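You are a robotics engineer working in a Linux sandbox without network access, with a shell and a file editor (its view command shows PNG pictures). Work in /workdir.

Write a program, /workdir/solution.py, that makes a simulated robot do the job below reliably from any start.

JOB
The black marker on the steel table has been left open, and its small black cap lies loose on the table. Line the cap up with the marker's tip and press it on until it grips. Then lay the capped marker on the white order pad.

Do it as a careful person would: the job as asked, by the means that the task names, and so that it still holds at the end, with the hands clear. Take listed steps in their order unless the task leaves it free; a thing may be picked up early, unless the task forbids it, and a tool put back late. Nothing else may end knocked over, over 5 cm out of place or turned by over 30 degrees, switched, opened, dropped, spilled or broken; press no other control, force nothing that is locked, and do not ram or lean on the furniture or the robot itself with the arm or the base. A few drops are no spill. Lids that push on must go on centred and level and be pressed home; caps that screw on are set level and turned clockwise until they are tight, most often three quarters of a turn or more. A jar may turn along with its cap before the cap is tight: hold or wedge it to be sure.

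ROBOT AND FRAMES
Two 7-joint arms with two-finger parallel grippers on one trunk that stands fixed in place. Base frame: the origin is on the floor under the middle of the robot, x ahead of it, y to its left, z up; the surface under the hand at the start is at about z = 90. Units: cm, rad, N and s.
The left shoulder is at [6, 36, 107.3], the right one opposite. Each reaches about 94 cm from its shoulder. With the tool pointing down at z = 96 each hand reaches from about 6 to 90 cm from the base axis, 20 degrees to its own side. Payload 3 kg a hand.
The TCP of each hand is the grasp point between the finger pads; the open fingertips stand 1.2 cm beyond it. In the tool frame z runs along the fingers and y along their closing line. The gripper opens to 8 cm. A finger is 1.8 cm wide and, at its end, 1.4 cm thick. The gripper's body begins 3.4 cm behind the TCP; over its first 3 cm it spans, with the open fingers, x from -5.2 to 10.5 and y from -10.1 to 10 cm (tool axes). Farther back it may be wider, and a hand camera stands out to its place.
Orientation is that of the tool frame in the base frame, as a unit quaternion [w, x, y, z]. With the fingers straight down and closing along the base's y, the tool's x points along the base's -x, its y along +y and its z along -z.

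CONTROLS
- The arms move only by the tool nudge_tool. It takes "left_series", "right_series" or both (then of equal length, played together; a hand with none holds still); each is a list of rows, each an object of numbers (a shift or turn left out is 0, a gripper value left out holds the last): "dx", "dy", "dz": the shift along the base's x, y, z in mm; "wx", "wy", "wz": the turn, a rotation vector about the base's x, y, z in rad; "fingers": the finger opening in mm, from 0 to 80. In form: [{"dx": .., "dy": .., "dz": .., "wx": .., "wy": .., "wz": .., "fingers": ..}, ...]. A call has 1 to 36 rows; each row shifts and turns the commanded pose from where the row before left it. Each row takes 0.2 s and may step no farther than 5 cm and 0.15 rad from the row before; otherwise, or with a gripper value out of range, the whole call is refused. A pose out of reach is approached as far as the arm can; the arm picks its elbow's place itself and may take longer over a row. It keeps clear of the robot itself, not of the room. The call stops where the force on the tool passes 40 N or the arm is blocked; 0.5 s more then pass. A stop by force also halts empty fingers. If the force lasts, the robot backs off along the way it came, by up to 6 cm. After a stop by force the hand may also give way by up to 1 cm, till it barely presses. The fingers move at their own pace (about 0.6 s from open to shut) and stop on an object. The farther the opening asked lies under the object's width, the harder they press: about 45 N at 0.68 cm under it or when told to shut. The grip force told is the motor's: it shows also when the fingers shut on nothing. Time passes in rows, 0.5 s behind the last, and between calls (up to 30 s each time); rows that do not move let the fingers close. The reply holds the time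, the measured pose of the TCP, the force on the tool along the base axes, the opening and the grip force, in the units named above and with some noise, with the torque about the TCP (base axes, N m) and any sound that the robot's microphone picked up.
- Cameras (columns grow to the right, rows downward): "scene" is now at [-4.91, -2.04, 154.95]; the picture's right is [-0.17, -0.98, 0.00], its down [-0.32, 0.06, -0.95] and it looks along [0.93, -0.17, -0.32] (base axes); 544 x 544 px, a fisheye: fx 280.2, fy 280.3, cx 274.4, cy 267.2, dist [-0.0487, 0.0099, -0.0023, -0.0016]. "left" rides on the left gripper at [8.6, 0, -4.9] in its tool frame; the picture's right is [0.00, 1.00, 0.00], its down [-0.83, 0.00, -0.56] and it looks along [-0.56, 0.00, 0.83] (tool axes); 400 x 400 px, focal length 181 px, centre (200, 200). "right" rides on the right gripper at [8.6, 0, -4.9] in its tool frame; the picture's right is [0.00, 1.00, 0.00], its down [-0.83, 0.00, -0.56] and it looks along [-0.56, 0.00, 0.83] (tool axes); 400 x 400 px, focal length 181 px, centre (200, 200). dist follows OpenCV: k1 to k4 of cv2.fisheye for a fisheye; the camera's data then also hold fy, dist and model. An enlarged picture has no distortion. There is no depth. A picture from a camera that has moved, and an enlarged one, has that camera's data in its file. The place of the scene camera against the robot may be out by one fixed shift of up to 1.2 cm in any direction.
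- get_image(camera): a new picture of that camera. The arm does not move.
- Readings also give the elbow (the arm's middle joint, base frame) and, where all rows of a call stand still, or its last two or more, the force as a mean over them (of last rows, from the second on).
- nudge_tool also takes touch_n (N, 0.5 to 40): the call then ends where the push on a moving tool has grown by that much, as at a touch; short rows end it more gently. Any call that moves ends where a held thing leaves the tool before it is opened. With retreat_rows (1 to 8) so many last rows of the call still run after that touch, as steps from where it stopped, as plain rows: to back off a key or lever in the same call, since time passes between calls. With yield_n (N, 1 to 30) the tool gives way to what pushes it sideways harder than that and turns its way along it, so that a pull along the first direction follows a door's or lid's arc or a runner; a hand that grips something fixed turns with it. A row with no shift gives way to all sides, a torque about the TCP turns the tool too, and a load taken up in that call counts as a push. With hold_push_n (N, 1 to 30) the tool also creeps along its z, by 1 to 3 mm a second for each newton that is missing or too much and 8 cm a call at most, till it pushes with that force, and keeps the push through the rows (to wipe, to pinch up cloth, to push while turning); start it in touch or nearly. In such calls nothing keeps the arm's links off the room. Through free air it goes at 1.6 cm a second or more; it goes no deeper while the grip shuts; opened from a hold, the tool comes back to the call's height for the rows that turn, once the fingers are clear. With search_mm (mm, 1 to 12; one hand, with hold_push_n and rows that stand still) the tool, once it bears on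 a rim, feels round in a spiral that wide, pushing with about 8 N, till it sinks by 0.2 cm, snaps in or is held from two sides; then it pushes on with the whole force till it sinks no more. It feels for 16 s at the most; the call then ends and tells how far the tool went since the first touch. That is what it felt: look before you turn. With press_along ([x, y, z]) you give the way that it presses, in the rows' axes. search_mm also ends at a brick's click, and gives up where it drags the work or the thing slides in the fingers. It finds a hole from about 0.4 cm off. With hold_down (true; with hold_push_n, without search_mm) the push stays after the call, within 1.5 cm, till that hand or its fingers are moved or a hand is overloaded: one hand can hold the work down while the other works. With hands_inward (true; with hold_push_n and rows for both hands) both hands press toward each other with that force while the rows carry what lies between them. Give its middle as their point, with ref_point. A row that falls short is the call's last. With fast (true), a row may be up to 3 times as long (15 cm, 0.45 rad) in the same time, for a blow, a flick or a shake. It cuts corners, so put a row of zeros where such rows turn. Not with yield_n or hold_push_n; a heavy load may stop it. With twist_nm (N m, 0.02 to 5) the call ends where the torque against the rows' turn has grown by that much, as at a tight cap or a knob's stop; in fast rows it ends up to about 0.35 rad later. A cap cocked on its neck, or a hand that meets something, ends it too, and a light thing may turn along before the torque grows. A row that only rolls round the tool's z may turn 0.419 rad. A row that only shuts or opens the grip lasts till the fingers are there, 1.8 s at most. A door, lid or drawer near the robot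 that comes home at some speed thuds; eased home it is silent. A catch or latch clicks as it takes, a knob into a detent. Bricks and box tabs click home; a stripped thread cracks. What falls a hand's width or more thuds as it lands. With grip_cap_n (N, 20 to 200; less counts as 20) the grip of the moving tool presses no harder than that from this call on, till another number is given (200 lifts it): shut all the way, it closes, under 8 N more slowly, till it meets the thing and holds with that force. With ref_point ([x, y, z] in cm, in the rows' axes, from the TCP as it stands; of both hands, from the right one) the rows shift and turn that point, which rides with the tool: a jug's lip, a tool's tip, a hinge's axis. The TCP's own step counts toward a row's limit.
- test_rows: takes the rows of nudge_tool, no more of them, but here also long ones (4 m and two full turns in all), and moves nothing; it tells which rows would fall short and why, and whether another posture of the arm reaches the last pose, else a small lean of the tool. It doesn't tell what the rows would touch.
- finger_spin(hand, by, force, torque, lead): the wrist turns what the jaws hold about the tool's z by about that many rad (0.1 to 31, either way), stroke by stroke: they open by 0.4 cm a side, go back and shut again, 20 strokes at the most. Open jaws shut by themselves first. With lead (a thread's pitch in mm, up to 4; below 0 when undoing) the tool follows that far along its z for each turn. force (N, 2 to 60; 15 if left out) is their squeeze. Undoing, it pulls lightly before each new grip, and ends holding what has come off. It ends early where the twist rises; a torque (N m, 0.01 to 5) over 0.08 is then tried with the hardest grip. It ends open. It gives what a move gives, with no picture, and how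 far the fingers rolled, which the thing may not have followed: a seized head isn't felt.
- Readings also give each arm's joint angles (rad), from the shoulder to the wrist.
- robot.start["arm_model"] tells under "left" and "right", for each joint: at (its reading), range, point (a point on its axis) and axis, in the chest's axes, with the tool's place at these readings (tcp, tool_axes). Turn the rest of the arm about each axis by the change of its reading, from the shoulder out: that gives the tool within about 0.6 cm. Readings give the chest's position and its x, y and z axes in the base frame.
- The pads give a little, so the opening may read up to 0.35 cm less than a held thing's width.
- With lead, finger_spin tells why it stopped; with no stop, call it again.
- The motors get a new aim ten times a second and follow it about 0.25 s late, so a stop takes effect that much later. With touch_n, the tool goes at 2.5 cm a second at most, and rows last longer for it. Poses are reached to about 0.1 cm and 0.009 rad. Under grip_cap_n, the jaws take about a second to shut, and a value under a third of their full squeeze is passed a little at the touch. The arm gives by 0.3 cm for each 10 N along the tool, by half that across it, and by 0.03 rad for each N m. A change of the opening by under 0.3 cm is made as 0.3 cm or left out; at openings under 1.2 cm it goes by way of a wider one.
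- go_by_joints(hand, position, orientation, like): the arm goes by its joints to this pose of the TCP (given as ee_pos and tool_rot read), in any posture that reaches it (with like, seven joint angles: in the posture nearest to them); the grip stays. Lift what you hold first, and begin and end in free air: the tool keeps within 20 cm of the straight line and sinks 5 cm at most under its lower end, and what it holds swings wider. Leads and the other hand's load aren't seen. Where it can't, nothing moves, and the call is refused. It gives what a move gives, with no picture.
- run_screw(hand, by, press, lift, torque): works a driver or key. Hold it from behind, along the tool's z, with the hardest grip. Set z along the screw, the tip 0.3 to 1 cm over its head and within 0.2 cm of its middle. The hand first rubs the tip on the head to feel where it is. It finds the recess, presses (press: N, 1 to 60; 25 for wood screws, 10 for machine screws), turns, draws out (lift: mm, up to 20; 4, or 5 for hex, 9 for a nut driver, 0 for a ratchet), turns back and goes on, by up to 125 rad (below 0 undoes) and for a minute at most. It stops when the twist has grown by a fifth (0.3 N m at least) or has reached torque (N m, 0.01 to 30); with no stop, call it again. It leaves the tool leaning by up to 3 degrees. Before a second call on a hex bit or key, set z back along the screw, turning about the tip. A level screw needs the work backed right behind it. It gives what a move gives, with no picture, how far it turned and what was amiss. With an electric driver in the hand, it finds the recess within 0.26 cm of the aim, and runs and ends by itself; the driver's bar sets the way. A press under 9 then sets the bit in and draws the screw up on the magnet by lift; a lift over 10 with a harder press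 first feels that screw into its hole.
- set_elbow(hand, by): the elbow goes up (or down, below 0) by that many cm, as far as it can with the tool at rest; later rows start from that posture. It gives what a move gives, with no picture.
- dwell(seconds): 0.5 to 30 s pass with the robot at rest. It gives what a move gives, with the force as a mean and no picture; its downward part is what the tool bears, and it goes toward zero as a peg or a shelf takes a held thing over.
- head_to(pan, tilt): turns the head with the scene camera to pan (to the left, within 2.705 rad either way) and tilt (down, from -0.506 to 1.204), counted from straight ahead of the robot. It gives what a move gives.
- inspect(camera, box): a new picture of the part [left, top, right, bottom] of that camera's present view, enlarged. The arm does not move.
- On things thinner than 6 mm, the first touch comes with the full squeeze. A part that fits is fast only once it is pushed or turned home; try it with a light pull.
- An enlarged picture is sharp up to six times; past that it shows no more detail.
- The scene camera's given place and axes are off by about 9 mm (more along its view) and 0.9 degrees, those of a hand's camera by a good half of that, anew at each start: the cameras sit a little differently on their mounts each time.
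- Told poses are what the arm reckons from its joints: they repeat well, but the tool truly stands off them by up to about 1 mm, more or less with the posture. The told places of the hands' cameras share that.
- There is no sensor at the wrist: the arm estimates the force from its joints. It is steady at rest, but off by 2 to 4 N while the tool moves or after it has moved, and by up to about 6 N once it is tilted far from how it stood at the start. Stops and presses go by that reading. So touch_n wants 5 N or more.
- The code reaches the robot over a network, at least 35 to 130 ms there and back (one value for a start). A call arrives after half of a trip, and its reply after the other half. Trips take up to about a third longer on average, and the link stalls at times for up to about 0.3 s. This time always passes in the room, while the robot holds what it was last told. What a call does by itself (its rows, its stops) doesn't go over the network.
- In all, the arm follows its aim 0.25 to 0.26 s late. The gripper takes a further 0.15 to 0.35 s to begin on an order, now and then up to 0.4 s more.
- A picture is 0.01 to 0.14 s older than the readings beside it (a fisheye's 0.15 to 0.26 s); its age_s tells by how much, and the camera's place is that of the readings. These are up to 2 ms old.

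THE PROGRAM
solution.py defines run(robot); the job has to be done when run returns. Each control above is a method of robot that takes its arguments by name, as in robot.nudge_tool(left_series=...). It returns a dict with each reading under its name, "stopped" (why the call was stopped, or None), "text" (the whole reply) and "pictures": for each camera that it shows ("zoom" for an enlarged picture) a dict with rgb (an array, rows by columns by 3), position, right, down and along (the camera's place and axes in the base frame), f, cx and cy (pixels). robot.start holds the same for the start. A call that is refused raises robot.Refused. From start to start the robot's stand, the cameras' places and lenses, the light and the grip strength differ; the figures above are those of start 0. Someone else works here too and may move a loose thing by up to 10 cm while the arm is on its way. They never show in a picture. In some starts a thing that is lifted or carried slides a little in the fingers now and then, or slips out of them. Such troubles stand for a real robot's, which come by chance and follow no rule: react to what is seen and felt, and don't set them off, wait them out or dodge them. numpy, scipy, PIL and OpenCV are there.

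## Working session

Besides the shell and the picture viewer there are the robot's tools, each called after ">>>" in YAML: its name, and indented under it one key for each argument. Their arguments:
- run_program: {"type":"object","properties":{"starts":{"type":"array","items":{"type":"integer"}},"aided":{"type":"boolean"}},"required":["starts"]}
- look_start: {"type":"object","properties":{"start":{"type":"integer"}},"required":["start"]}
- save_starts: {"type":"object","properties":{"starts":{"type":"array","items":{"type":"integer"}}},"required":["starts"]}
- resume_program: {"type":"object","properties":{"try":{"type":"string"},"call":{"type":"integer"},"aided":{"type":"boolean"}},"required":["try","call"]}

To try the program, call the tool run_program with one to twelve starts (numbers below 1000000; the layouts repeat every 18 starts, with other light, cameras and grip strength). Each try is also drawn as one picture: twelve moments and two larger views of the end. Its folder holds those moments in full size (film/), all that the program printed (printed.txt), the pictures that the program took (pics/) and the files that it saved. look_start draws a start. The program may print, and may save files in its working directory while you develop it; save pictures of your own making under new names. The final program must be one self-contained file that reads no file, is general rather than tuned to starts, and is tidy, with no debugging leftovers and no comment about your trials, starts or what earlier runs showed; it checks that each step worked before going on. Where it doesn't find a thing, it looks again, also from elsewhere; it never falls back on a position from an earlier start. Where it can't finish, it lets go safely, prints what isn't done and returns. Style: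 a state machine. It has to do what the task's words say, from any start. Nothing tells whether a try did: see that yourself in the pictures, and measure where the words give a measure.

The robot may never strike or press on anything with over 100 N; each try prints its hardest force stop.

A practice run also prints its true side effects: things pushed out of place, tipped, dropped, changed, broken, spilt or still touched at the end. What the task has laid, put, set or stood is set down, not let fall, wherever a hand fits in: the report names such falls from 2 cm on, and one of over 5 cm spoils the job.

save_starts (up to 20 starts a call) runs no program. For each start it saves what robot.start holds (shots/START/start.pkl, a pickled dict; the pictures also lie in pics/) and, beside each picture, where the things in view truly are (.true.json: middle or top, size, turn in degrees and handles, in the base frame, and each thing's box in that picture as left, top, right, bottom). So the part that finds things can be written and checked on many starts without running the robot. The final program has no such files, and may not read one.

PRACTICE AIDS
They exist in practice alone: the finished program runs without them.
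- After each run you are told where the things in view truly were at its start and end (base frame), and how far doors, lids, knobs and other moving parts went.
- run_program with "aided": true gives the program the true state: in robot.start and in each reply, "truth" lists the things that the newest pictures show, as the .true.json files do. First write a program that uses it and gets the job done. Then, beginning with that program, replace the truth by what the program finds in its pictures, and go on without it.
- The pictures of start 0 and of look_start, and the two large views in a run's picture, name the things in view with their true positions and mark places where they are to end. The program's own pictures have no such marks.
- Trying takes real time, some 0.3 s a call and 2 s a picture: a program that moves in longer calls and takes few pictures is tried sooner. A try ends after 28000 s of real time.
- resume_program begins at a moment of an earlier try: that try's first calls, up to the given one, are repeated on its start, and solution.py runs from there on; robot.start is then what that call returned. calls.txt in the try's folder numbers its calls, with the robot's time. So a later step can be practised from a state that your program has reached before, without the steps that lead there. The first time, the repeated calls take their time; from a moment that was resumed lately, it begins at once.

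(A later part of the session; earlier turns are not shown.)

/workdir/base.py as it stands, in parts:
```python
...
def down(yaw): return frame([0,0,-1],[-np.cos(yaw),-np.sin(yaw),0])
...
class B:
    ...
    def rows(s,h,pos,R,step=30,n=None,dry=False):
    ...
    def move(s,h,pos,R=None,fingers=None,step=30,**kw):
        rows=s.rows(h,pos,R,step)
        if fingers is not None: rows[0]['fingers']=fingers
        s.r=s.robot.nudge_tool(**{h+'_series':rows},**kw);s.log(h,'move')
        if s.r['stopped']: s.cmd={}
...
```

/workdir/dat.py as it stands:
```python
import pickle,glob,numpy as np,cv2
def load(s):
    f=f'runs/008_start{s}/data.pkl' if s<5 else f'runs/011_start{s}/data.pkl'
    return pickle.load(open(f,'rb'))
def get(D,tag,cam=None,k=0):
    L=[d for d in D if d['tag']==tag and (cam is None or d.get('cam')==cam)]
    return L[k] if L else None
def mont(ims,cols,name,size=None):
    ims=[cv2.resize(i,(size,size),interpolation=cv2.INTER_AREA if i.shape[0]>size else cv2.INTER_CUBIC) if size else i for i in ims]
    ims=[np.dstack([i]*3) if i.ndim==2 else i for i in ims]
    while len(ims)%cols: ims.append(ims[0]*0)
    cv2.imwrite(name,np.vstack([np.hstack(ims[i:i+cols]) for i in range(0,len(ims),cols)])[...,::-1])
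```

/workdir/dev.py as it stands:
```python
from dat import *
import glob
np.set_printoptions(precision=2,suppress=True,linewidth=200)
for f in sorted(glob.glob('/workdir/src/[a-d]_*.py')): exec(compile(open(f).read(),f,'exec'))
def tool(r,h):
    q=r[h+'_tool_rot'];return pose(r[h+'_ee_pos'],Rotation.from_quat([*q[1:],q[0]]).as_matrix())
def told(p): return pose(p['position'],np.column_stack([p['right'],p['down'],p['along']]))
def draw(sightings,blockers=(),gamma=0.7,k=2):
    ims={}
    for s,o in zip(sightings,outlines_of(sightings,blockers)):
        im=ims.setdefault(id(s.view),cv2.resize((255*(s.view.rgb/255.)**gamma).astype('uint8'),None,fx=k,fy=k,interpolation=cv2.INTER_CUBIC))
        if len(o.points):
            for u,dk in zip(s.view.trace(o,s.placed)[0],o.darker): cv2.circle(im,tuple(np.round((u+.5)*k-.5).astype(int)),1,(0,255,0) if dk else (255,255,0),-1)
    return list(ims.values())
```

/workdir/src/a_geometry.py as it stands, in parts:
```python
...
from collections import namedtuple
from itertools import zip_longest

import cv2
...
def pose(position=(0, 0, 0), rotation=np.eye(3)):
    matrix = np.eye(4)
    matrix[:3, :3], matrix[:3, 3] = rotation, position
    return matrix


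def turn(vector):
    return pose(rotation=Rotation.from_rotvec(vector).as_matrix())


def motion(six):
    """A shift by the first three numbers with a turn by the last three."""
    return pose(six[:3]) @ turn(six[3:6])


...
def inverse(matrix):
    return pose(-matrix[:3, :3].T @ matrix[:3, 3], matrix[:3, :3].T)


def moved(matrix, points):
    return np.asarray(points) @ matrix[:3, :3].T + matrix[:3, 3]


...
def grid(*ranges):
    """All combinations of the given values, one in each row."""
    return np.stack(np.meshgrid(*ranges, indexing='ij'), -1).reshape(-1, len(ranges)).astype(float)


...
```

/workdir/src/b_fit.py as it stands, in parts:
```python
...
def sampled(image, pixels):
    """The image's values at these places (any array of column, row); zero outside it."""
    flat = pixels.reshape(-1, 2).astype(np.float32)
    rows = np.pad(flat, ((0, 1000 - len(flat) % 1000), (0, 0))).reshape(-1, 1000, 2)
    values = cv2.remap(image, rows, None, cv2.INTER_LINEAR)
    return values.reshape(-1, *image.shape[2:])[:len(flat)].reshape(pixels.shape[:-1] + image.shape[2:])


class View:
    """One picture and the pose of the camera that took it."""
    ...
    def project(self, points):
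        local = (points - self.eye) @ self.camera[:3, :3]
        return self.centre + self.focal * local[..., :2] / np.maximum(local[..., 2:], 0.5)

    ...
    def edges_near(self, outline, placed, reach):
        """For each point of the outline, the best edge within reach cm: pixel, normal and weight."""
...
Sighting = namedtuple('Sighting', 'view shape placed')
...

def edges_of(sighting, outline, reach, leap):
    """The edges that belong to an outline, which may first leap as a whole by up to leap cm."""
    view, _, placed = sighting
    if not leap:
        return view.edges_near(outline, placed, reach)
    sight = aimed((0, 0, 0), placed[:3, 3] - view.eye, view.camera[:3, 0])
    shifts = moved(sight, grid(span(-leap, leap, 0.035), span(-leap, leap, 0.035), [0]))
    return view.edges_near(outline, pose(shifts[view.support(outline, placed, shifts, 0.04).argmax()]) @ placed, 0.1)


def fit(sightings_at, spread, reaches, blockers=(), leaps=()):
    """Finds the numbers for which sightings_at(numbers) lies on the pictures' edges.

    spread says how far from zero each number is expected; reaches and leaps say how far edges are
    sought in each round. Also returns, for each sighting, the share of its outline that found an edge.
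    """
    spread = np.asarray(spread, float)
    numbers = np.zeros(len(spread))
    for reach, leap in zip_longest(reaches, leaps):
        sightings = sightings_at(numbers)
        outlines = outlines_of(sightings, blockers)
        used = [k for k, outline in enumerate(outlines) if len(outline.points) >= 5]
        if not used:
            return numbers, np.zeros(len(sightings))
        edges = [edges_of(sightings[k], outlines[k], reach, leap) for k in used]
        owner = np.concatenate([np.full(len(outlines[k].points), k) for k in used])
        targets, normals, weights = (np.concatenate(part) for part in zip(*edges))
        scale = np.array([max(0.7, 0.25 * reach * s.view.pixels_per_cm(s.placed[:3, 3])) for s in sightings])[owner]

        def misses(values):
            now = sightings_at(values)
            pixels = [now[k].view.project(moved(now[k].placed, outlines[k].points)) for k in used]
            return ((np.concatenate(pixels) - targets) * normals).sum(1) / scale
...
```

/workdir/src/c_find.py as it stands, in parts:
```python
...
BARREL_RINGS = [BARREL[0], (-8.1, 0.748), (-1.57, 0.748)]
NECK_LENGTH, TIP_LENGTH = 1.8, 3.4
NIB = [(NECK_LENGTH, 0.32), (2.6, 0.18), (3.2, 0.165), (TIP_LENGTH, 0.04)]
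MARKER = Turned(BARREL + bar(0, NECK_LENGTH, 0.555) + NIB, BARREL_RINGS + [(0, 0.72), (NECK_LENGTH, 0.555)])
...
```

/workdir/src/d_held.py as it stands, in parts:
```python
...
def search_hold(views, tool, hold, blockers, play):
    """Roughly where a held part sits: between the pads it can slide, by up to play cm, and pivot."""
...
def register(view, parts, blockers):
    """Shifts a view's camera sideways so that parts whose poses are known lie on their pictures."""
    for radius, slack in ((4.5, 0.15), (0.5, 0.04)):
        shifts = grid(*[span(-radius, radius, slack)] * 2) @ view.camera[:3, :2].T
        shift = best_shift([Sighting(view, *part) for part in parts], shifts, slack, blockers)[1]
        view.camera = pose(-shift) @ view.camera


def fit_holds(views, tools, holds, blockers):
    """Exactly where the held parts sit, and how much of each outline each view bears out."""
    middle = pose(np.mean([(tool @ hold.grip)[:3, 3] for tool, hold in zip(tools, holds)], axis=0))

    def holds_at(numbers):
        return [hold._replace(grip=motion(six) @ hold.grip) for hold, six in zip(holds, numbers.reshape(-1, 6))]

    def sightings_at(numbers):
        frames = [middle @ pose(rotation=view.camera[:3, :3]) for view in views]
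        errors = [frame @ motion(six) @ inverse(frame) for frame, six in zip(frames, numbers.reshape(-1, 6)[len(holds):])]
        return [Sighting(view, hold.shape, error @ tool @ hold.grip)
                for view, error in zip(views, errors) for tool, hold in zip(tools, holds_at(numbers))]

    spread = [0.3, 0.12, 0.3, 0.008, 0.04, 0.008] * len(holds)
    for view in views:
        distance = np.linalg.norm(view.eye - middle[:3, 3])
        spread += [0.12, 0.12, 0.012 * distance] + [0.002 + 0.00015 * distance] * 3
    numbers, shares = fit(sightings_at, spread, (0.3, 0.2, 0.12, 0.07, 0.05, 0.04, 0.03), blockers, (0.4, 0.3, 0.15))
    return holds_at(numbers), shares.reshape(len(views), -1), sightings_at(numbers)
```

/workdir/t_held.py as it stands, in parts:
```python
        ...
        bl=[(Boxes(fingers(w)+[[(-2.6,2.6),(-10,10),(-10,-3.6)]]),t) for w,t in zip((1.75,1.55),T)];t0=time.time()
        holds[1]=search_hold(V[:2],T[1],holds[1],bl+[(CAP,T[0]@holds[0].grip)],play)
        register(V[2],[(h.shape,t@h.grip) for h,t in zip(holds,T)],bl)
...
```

View /tmp/a.png

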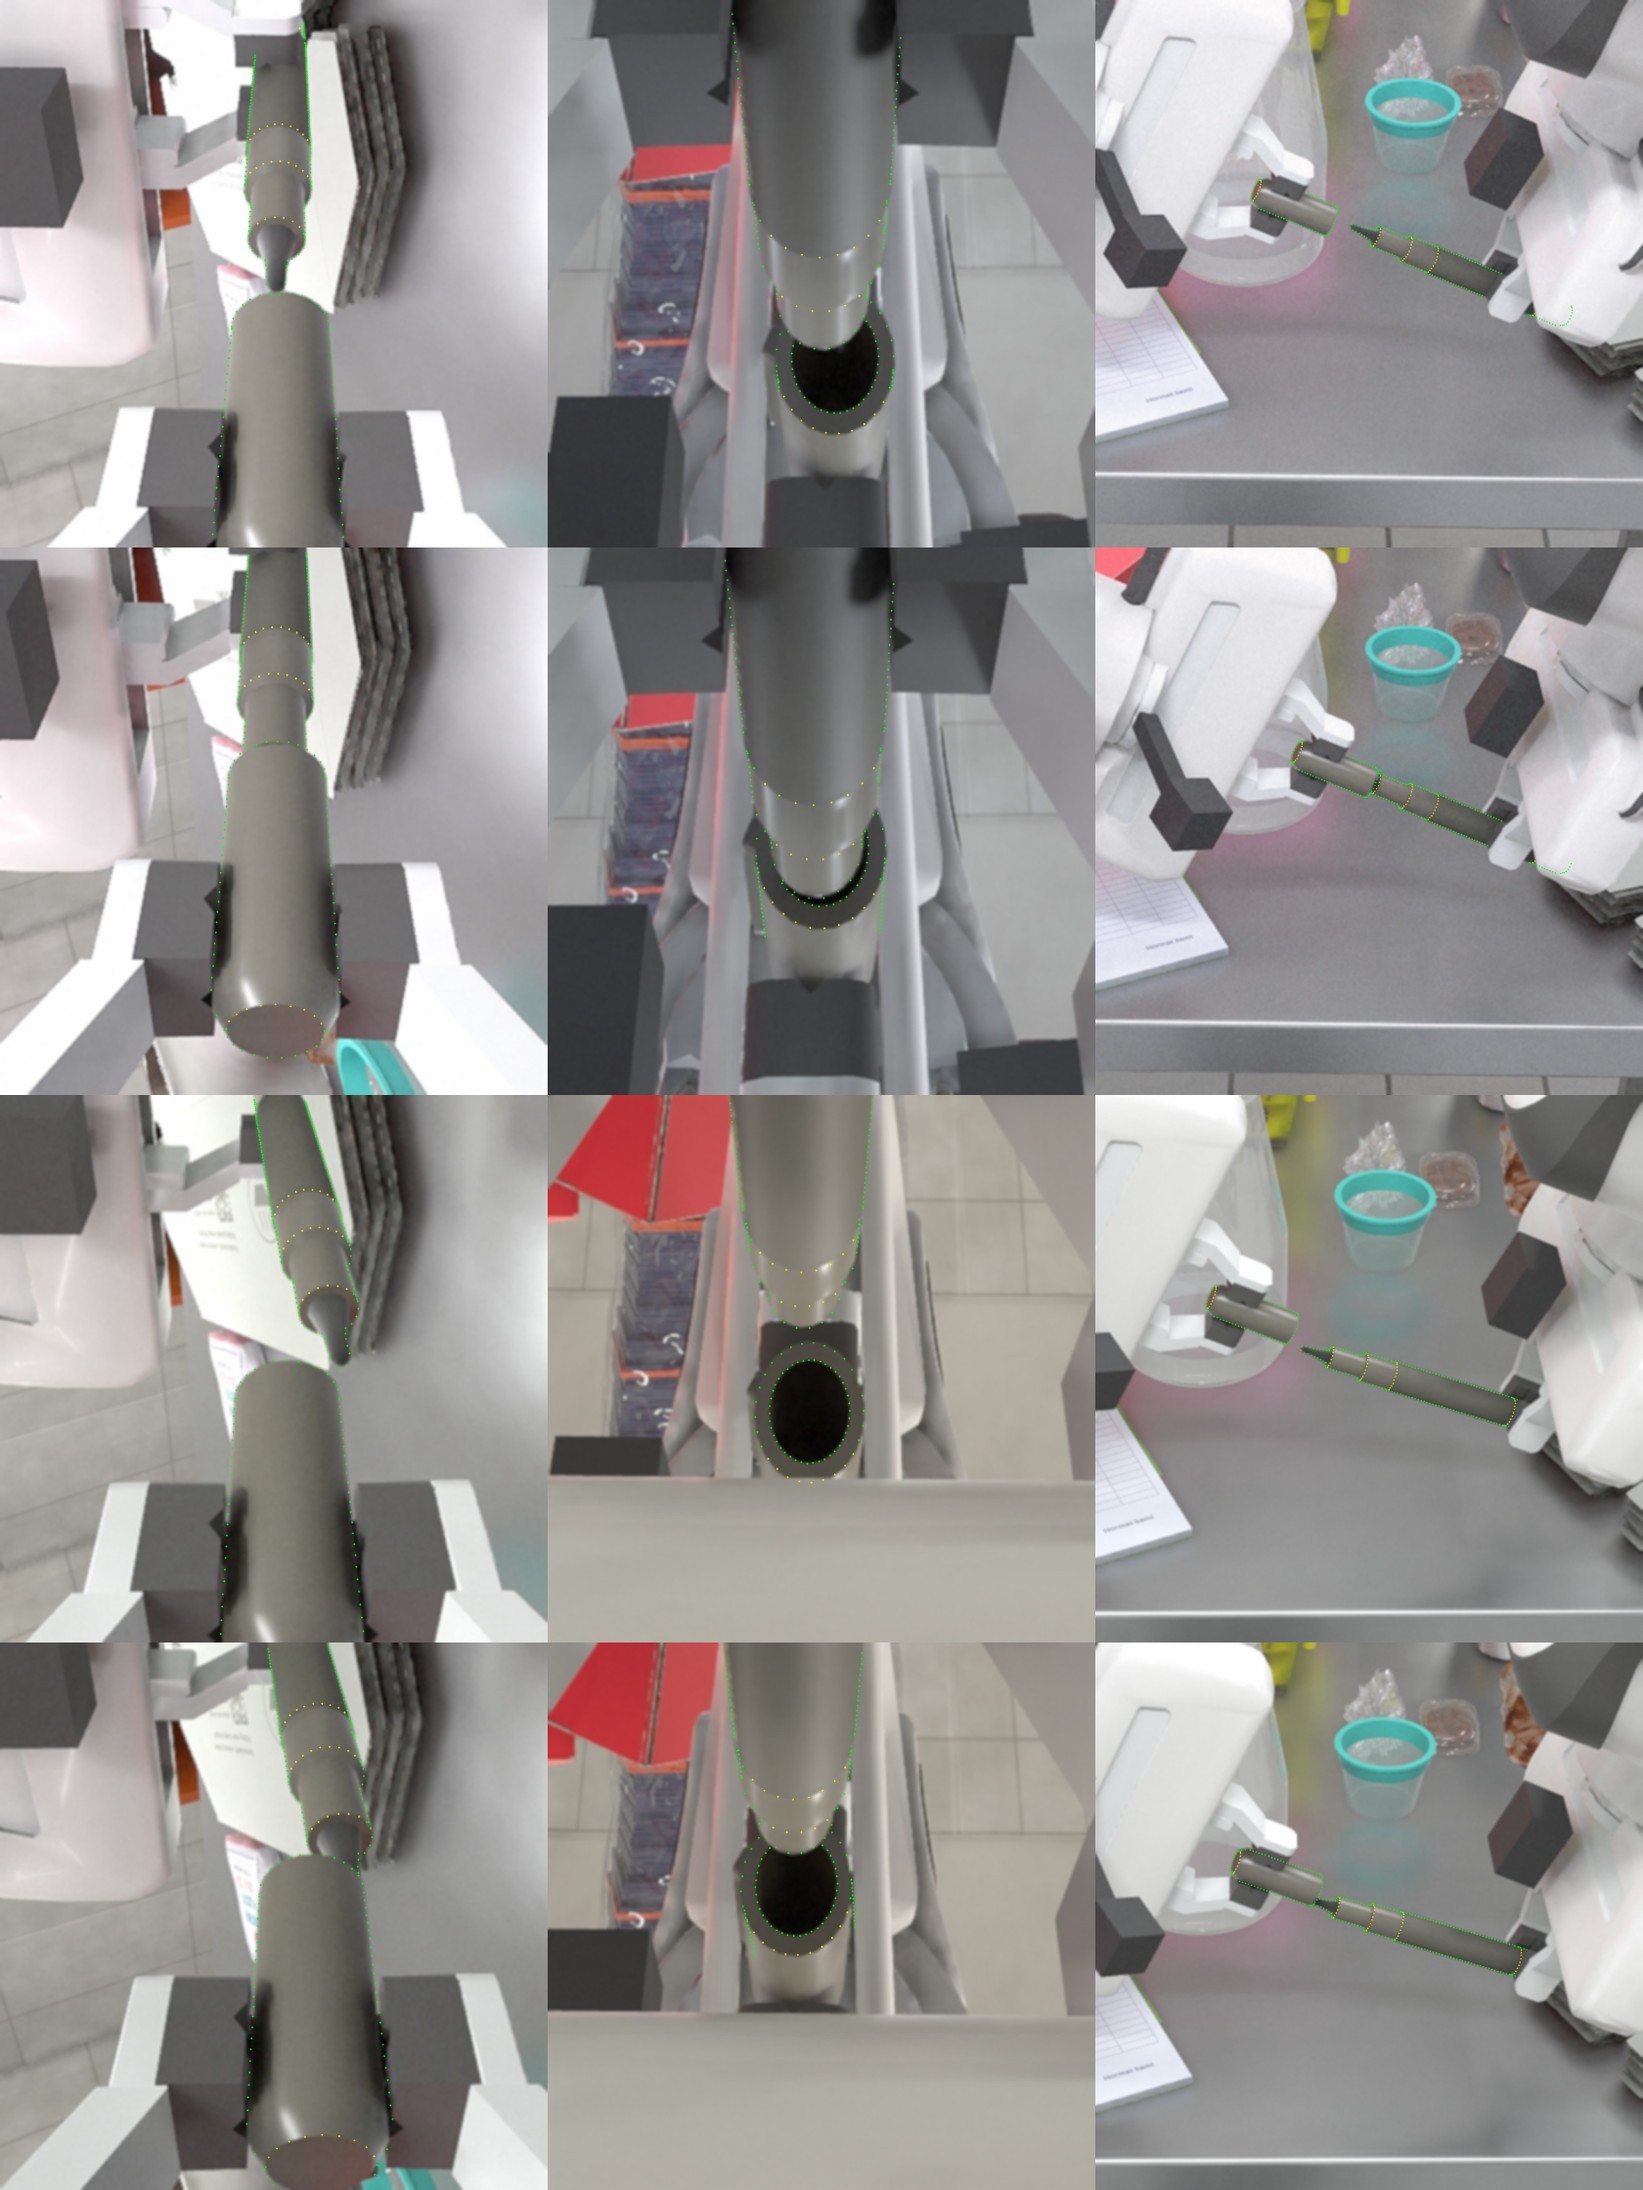

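```bash
cd /workdir; python - <<'E'
p='src/b_fit.py';s=open(p).read()
i=s.index('def edges_of');j=s.index('    spread = np.asarray')
s=s[:i]+'''def fit(sightings_at, spread, reaches, blockers=()):
    """Finds the numbers for which sightings_at(numbers) lies on the pictures' edges.

    spread says how far from zero each number is expected, and reaches how far edges are sought in each
    round. Also returns, for each sighting, the share of its outline that found an edge.
    """
'''+s[j:]
s=s.replace("    for reach, leap in zip_longest(reaches, leaps):\n","    for reach in reaches:\n")
s=s.replace("edges = [edges_of(sightings[k], outlines[k], reach, leap) for k in used]","edges = [sightings[k].view.edges_near(outlines[k], sightings[k].placed, reach) for k in used]")
open(p,'w').write(s)
p='src/a_geometry.py';s=open(p).read()
s=s.replace("from itertools import zip_longest\n","")
open(p,'w').write(s)
p='src/c_find.py';s=open(p).read()
s=s.replace("1.8, 3.4","1.8, 3.28").replace("(3.2, 0.165), (TIP_LENGTH, 0.04)","(3.12, 0.155), (TIP_LENGTH, 0.06)")
open(p,'w').write(s)
p='src/d_held.py';s=open(p).read()
s=s[:s.index('def fit_holds')]+'''def fit_holds(views, tools, holds, blockers):
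    """Fits both held parts to the pictures of the two hands' cameras and, last, the scene camera.

    Each hand, with its camera, and the scene camera may stand a little off their told poses. Returns
    the share of each outline that each view bears out, the holds and the poses of the parts.
    """
    frame = pose((tools[0] @ holds[0].grip)[:3, 3], views[-1].camera[:3, :3])

    def state(numbers):
        motions = [motion(six) for six in numbers.reshape(-1, 6)]
        errors = [frame @ error @ inverse(frame) for error in motions[2:]]
        now = [hold._replace(grip=slide @ hold.grip) for hold, slide in zip(holds, motions)]
        return errors, now, [error @ tool @ hold.grip for error, tool, hold in zip(errors, tools, now)]

    def sightings_at(numbers):
        errors, _, places = state(numbers)
        return [Sighting(view, hold.shape, inverse(error) @ placed)
                for view, error in zip(views, errors) for hold, placed in zip(holds, places)]

    spread = [0.3, 0.05, 0.3, 0.008, 0.04, 0.008] * 2 + ([0.1] * 3 + [0.004] * 3) * 2 + [0.2, 0.2, 1.0] + [0.014] * 3
    numbers, shares = fit(sightings_at, spread, (0.2, 0.14, 0.1, 0.07, 0.05, 0.04, 0.03), blockers)
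    global LAST; LAST = sightings_at(numbers)
    return (shares.reshape(3, 2), *state(numbers)[1:], LAST)


def measure_holds(views, tools, holds, blockers, play):
    """Where the cap and the marker sit in the hands, as fit_holds tells it, from the best of several starts."""
    def parts():
        return [(hold.shape, tool @ hold.grip) for tool, hold in zip(tools, holds)]

    holds = list(holds)
    holds[1] = search_hold(views[:2], tools[1], holds[1], blockers + parts()[:1], play)
    register(views[2], parts(), blockers)
    holds[0] = search_hold(views, tools[0], holds[0], blockers + parts()[1:], play / 2)
    results = [fit_holds(views, tools, [holds[0]._replace(grip=pose(shift) @ holds[0].grip), holds[1]], blockers)
               for shift in grid([-0.18, 0, 0.18], [0], [-0.2, 0, 0.2])]
    return max(results, key=lambda result: np.sqrt(result[0]).sum())
'''
open(p,'w').write(s)
p='t_held.py';s=open(p).read()
i=s.index('        holds[1]=');j=s.index('        neck=')
s=s[:i]+"        sh,holds,(C,K),S=measure_holds(V,T,holds,bl,play)\n"+s[j:]
open(p,'w').write(s)
E
python t_held.py 2 11
```

```text
1 pre [0.86 0.85 0.94 0.74 0.85 0.77] gap 4.33 off [-0.1  -0.17] ang [-0.1 -0.7] kdir [-0.3 -0.1] err [-0.14  0.09 -0.03] [-0.08  0.11  0.04] 6.2
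1 mid [0.8  0.83 0.79 0.75 0.84 0.75] gap 2.25 off [-0.1 -0.1] ang [0.1 0.2] kdir [-0.1  0.1] err [-0.12  0.12 -0.09] [-0.08  0.08  0.01] 2.5
2 pre [0.64 0.74 0.64 0.73 0.63 0.83] gap 4.26 off [ 0.09 -0.1 ] ang [0.8 6.7] kdir [0.1 0.1] err [0.01 0.07 0.09] [-0.06  0.06 -0.05] 6.3
2 mid [0.74 0.71 0.83 0.72 0.9  0.86] gap 2.23 off [ 0.06 -0.09] ang [0.5 0.5] kdir [0.2 0.3] err [0.   0.1  0.05] [0.07 0.01 0.16] 2.7
3 pre [0.92 0.84 0.9  0.73 0.89 0.89] gap 4.32 off [ 0.07 -0.08] ang [0.5 1.9] kdir [-0.4  0.2] err [-0.03  0.04  0.1 ] [-0.03 -0.03  0.14] 6.2
3 mid [0.89 0.89 0.94 0.76 0.92 0.86] gap 2.16 off [-0.07 -0.12] ang [0.7 1.4] kdir [-0.5  0.2] err [-0.01  0.05  0.11] [-0.02 -0.    0.2 ] 2.6
4 pre [0.72 0.84 0.95 0.73 0.9  0.78] gap 4.42 off [ 0.09 -0.16] ang [-0.  -0.4] kdir [-0.1  0.2] err [ 0.13  0.11 -0.03] [0.1  0.05 0.09] 6.0
4 mid [0.77 0.84 0.79 0.76 0.85 0.77] gap 2.08 off [ 0.05 -0.05] ang [ 0.2 -0.2] kdir [0.  0.2] err [ 0.07  0.1  -0.09] [0.03 0.11 0.01] 2.6
5 pre [0.92 0.82 0.87 0.74 0.92 0.85] gap 4.37 off [ 0.09 -0.12] ang [0.1 1. ] kdir [-0.2 -0.5] err [0.01 0.12 0.06] [-0.07  0.02  0.06] 5.8
5 mid [0.74 0.8  0.91 0.54 0.75 0.87] gap 2.03 off [-0.02 -0.13] ang [ 0.  -0.8] kdir [-0.2 -0.9] err [0.04 0.1  0.05] [-0.1   0.07  0.1 ] 2.5
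    pokes 1 [0 0] -2.2
6 pre [0.93 0.83 0.7  0.6  0.89 0.85] gap 4.42 off [ 0.03 -0.1 ] ang [-0.4 -0.3] kdir [-0.2  0.1] err [ 0.19  0.04 -0.04] [0.07 0.07 0.09] 6.1
6 mid [0.83 0.86 0.85 0.69 0.84 0.81] gap 2.07 off [-0.05 -0.14] ang [-0.3 -0.1] kdir [-0.4 -0.5] err [ 0.06  0.1  -0.04] [-0.04  0.08  0.03] 2.6
    pokes 6 [-0.05 -0.08] -1.3
7 pre [0.92 0.82 0.79 0.73 0.9  0.79] gap 4.36 off [-0.06  0.01] ang [-0.5 -0. ] kdir [-0.1 -0.1] err [-0.06  0.07 -0.13] [-0.15  0.16 -0.06] 5.8
7 mid [0.85 0.81 0.82 0.75 0.86 0.8 ] gap 2.18 off [-0.07 -0.13] ang [-0.4  0.8] kdir [-0.2 -0.5] err [-0.05  0.09 -0.11] [-0.13  0.15 -0.07] 2.6
    pokes 6 [-0.05 -0.08] 0.2
8 pre [0.78 0.87 0.75 0.14 0.8  0.81] gap 4.03 off [-0.98  0.05] ang [-4.1 -1.7] kdir [-4.5 -0.1] err [0.17 0.14 0.06] [0.04 0.12 0.06] 6.3
8 mid [0.69 0.78 0.8  0.76 0.86 0.84] gap 3.09 off [-0.63 -0.02] ang [-4.7 -1. ] kdir [-5.3 -0.5] err [ 0.08  0.11 -0.04] [0.05 0.1  0.05] 2.6
    pokes 18 [ 0.09 -0.16] 0.1
10 pre [0.81 0.84 0.94 0.82 0.86 0.91] gap 4.31 off [-0.7  -0.43] ang [-3.4  1. ] kdir [-3.7 -0.5] err [0.02 0.09 0.07] [ 0.01  0.05 -0.02] 6.3
10 mid [0.76 0.82 0.89 0.7  0.82 0.88] gap 2.11 off [-0.22  0.02] ang [-3.5  1.3] kdir [-3.7  0.2] err [0.1  0.14 0.04] [0.1  0.06 0.1 ] 2.6
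    pokes 13 [-0.16  0.09] -1.7
11 pre [0.89 0.78 0.43 0.58 0.9  0.83] gap 4.30 off [-0.   -0.22] ang [-0.3  0.7] kdir [-0.7 -0.1] err [-0.01  0.08 -0.02] [0.06 0.02 0.05] 6.1
11 mid [0.86 0.81 0.57 0.6  0.91 0.85] gap 2.28 off [-0.08 -0.08] ang [-0.2  0.3] kdir [-0.5  0. ] err [ 0.    0.05 -0.05] [0.03 0.08 0.02] 2.7
    pokes 1 [0 0] 0.1
12 pre [0.92 0.84 0.83 0.83 0.84 0.84] gap 4.44 off [-0.01 -0.15] ang [0.4 1.5] kdir [-0.3 -0.4] err [-0.    0.09  0.  ] [-0.05 -0.02  0.03] 6.2
12 mid [0.8  0.81 0.74 0.73 0.91 0.81] gap 2.10 off [ 0.04 -0.08] ang [ 0.3 -0.2] kdir [ 0.  -0.2] err [-0.08  0.08 -0.06] [-0.11  0.08  0.  ] 2.6
    pokes 2 [0.09 0.  ] -1.1
15 pre [0.83 0.76 0.94 0.86 0.88 0.8 ] gap 4.14 off [-2.2  -0.17] ang [-11.    1.8] kdir [-11.2  -0.2] err [0.02 0.12 0.  ] [-0.02  0.12  0.07] 6.2
15 mid [0.71 0.74 0.67 0.84 0.76 0.81] gap 2.08 off [-1.08 -0.19] ang [-10.8   4.1] kdir [-11.1  -0. ] err [-0.06  0.16  0.01] [-0.05  0.14 -0.05] 2.4
    pokes 11 [0.   0.18] -2.5
16 pre [0.92 0.86 0.73 0.61 0.79 0.81] gap 4.33 off [-0.97 -0.07] ang [-3.8  4.1] kdir [-4.5  0. ] err [0.01 0.13 0.05] [-0.05  0.06 -0.03] 5.9
16 mid [0.68 0.87 0.81 0.64 0.81 0.84] gap 3.07 off [-0.6   0.05] ang [-4.3  2.2] kdir [-5.  0.] err [ 0.03  0.07 -0.03] [-0.01  0.06  0.04] 2.5
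    pokes 14 [-0.18  0.  ] 0.4
```

View /tmp/a.png

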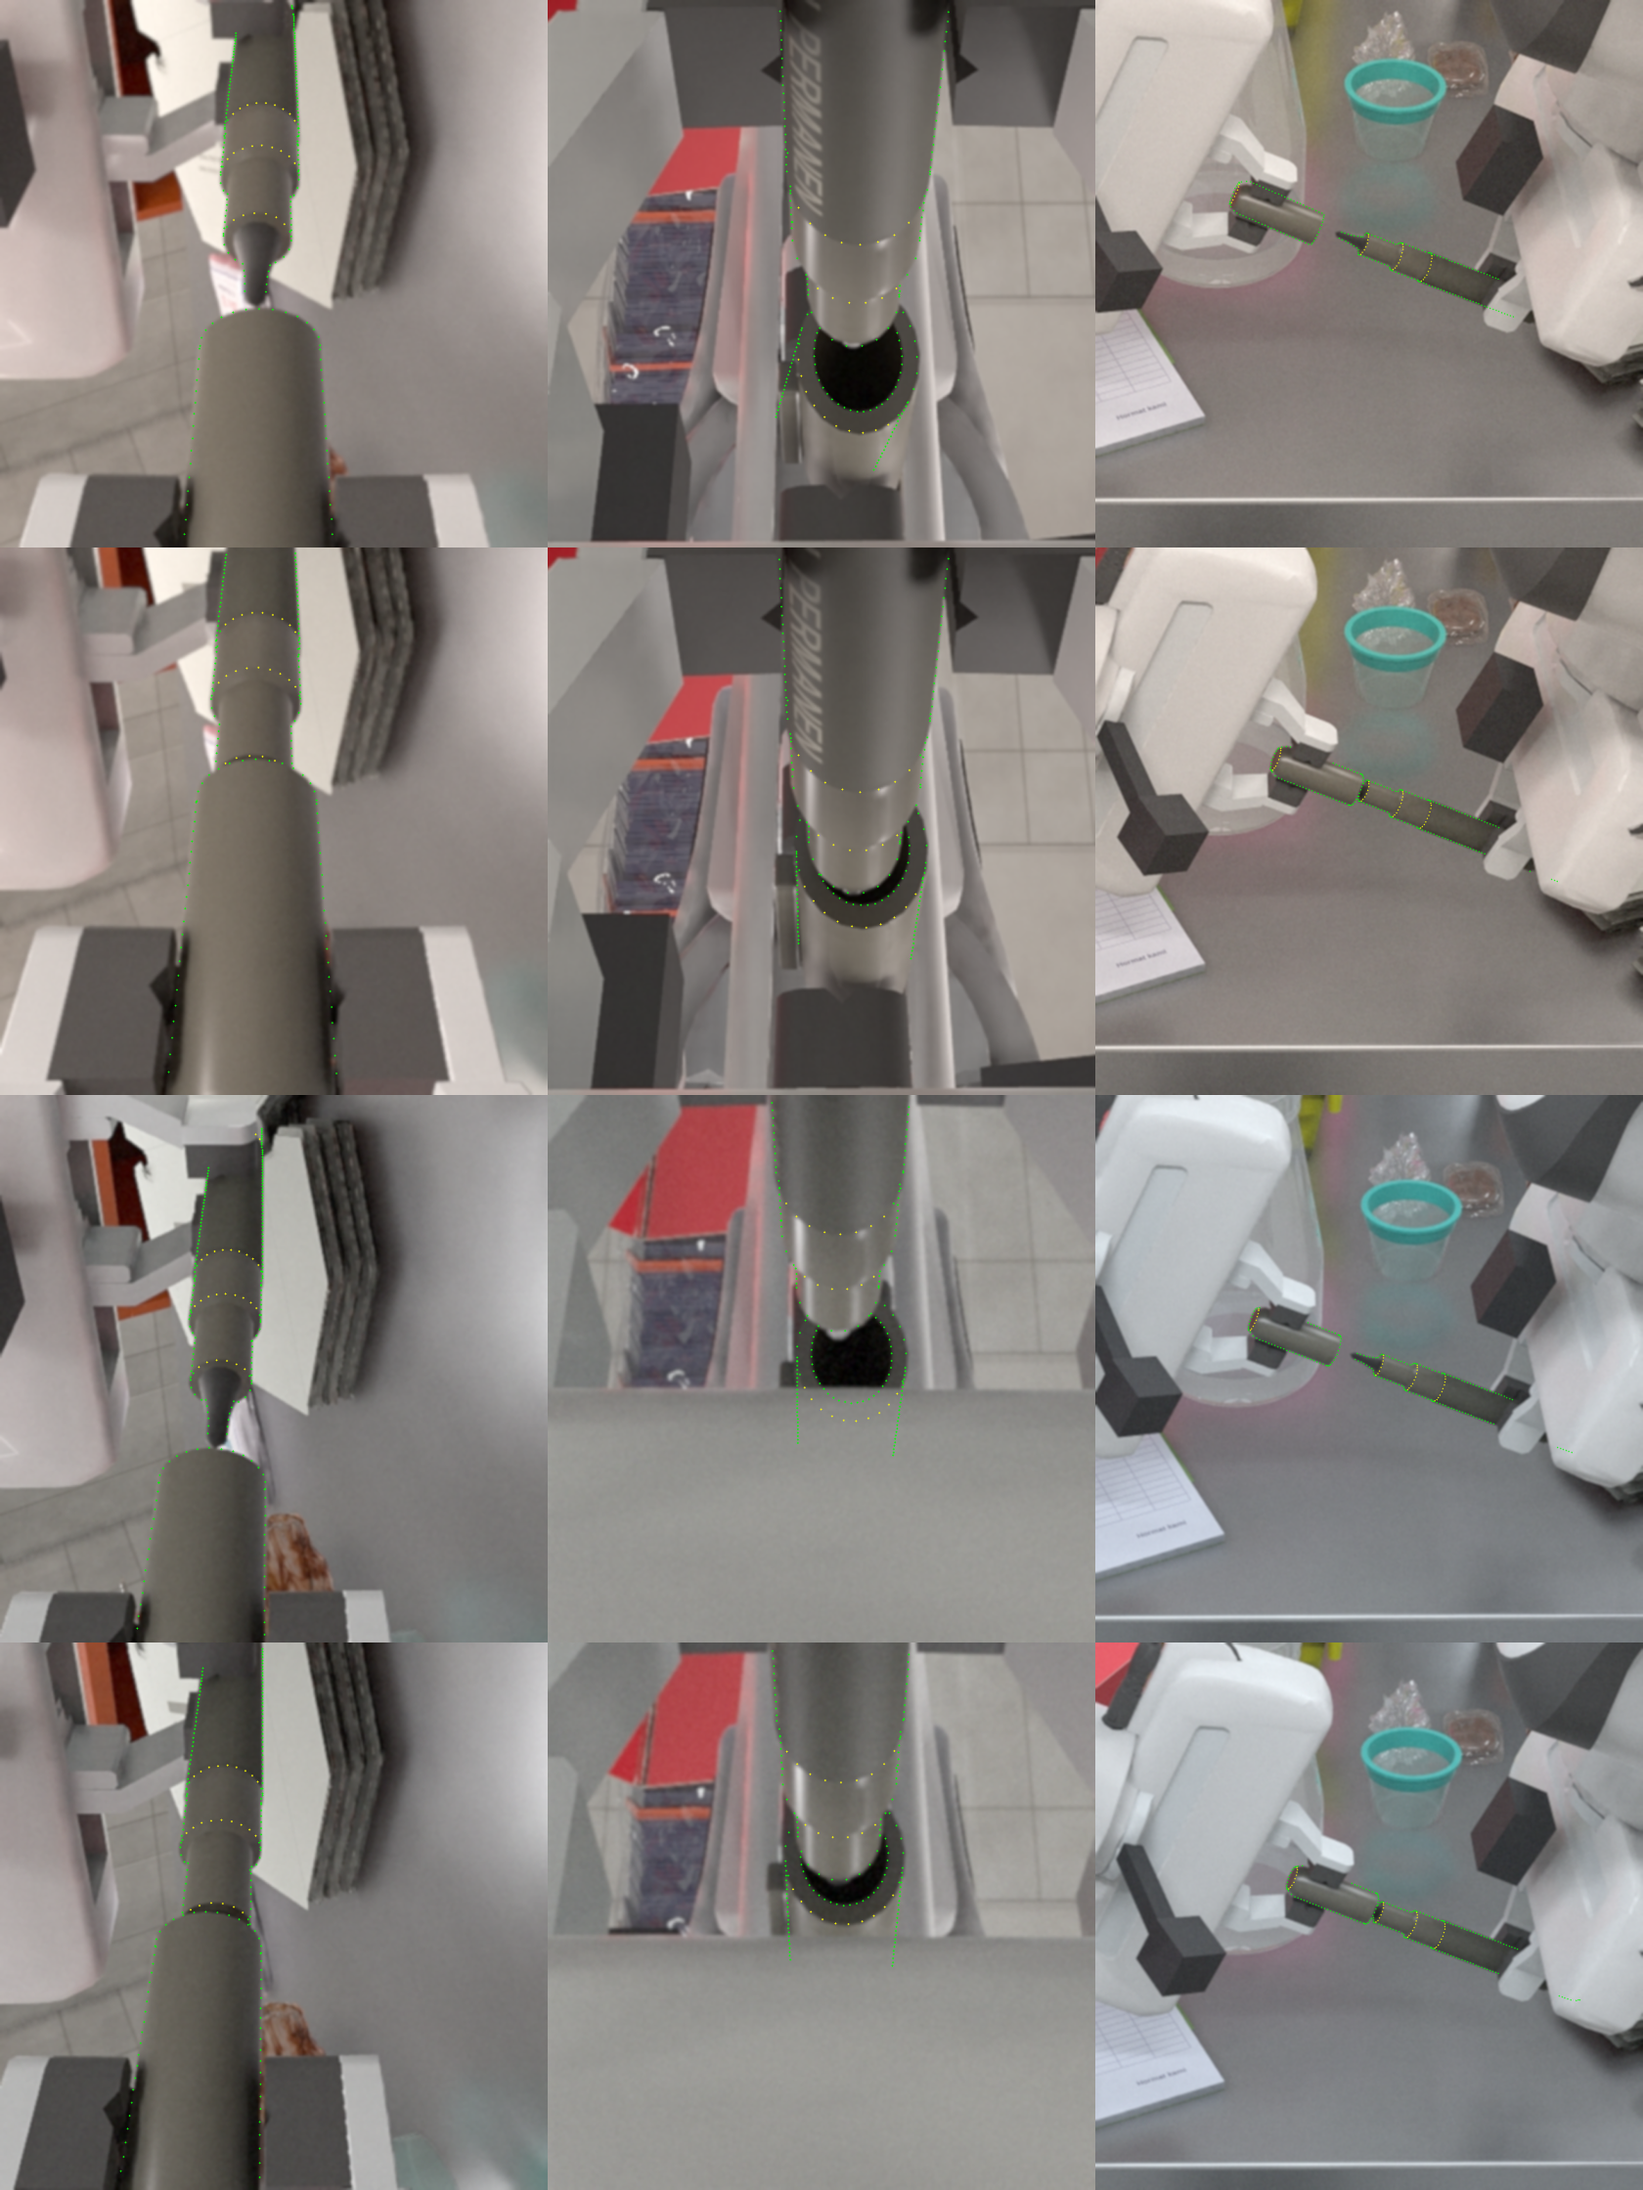

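```bash
cd /workdir; cat > t_pad.py <<'E'
from dev import *
CAL=pickle.load(open('cal.pkl','rb'));ims=[]
for s,tag,h in ((5,'survey','left'),(6,'survey','left'),(5,'padF','right'),(12,'end','right')):
    D=load(s);d=get(D,tag,h);v=View(d['pic'],tool(d['r'],h)@CAL[s,h]);c=np.array(d['truth']['order pad']['centre'])
    g=grid(np.arange(-12,12,.05),np.arange(-9,9,.05),[0]);P=moved(pose(c*[1,1,0]+[0,0,90.75])@turn(np.radians(24)*Z),g).reshape(480,360,3)
    im=sampled(v.rgb,v.project(P)).astype('uint8')
    for k in range(0,480,20): im[k,175:185]=(255,0,0)
    for k in range(0,360,20): im[235:245,k]=(255,0,0)
    ims.append(im)
mont(ims,4,'/tmp/a.png')
C=pickle.load(open('cloud.pkl','rb'))
for s in C:
    c=np.array(get(load(s),'survey','left')['truth']['order pad']['centre'])
    for P in C[s]:
        q=moved(inverse(pose(c*[1,1,0])@turn(np.radians(24)*Z)),P);q=q[(abs(q[:,0])<7)&(abs(q[:,1])<4)]
        e=P[(abs(P[:,0]-(c[0]-12))<2.5)&(abs(P[:,2]-90)<2)&(P[:,1]>c[1]-20)]
        print(s,len(q),np.percentile(q[:,2],[10,50,90]),len(e),np.percentile(e[:,0],[10,50,90])-c[0],np.percentile(e[:,2],[10,50,90]))
E
python t_pad.py
```

```text
6 2520 [90.45 90.6  90.84] 1277 [-11.62 -11.16  -9.91] [89.65 90.48 90.97]
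6 1844 [90.39 90.87 91.2 ] 1315 [-11.91 -11.13  -9.83] [89.46 89.95 90.73]
7 1600 [90.22 90.43 90.77] 1101 [-11.54 -11.01  -9.87] [89.29 90.16 90.76]
7 424 [91.04 91.39 91.88] 281 [-11.35 -10.77  -9.65] [89.84 90.42 91.16]
5 846 [90.58 90.87 91.17] 971 [-12.22 -10.97  -9.75] [89.75 90.55 91.17]
5 525 [90.24 90.54 90.77] 370 [-11.94 -11.62  -9.84] [89.42 90.11 90.45]
12 1703 [90.64 90.91 91.16] 1525 [-11.87 -11.33  -9.89] [89.77 90.43 91.  ]
12 422 [89.85 90.73 92.35] 997 [-11.99 -11.61 -10.02] [89.72 90.12 91.08]
```

View /tmp/a.png

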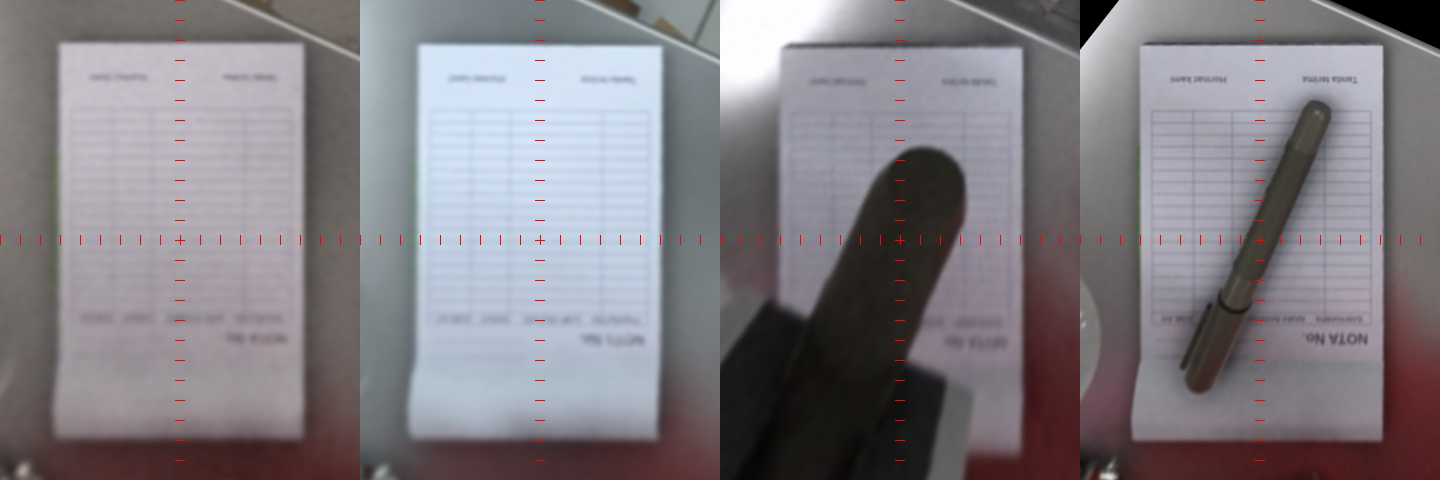

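```bash
cd /workdir; cat base.py > solution.py; cat >> solution.py <<'E'
def run(robot):
    b=B(robot)
    def show(r): print({k:v for k,v in r.items() if k not in('pictures','truth') and not k.startswith(('left','right','chest'))})
    b.move('left',[46,33,122]);b.move('right',[58,-12,120],down(0))
    ry=lambda a:Rot.from_rotvec([0,np.radians(a),0]).as_matrix()
    for p,R in (([62,-12,95],down(0)),([95,-12,100],down(0)),([62,-12,95],down(2.6)),([62,-12,95],down(-2.6)),([46,30,122],down(0))):
        show(robot.test_rows(right_series=b.rows('right',p,R,n=3,dry=True)))
    b.move('right',[80,-12,125],ry(30)@down(0));show(b.r)
    b.cmd={}
    b.move('right',[60,-14,105],down(0),fingers=30)
    for a in (-20,-25,-30):
        b.move('right',[69,-8.2,98],Rot.from_rotvec([0,0,.0]).as_matrix()@ry(a)@down(0)) if 0 else None
        b.move('right',[66,-13,98],ry(a)@down(0),fingers=50)
        b.move('right',[66,-13,91.6],step=5,touch_n=8);b.move('right',[66,-13,98])
    b.move('right',[50,-16,110],down(0));b.move('right',[46,-33,120],down(0))
    b.move('left',[55,10,110],down(0))
    for a in (45,55,65):
        R=Rot.from_rotvec([0,0,np.radians(110)]).as_matrix()@ry(a)@down(0)
        b.move('left',[60,2,100],R,fingers=30);b.move('left',[60,2,92.2],step=5,touch_n=8);b.move('left',[60,2,100])
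    show(robot.inspect(camera='scene',box=[200,200,300,300]));show(robot.dwell(seconds=0.5))
E
```

```text
(no output)
```

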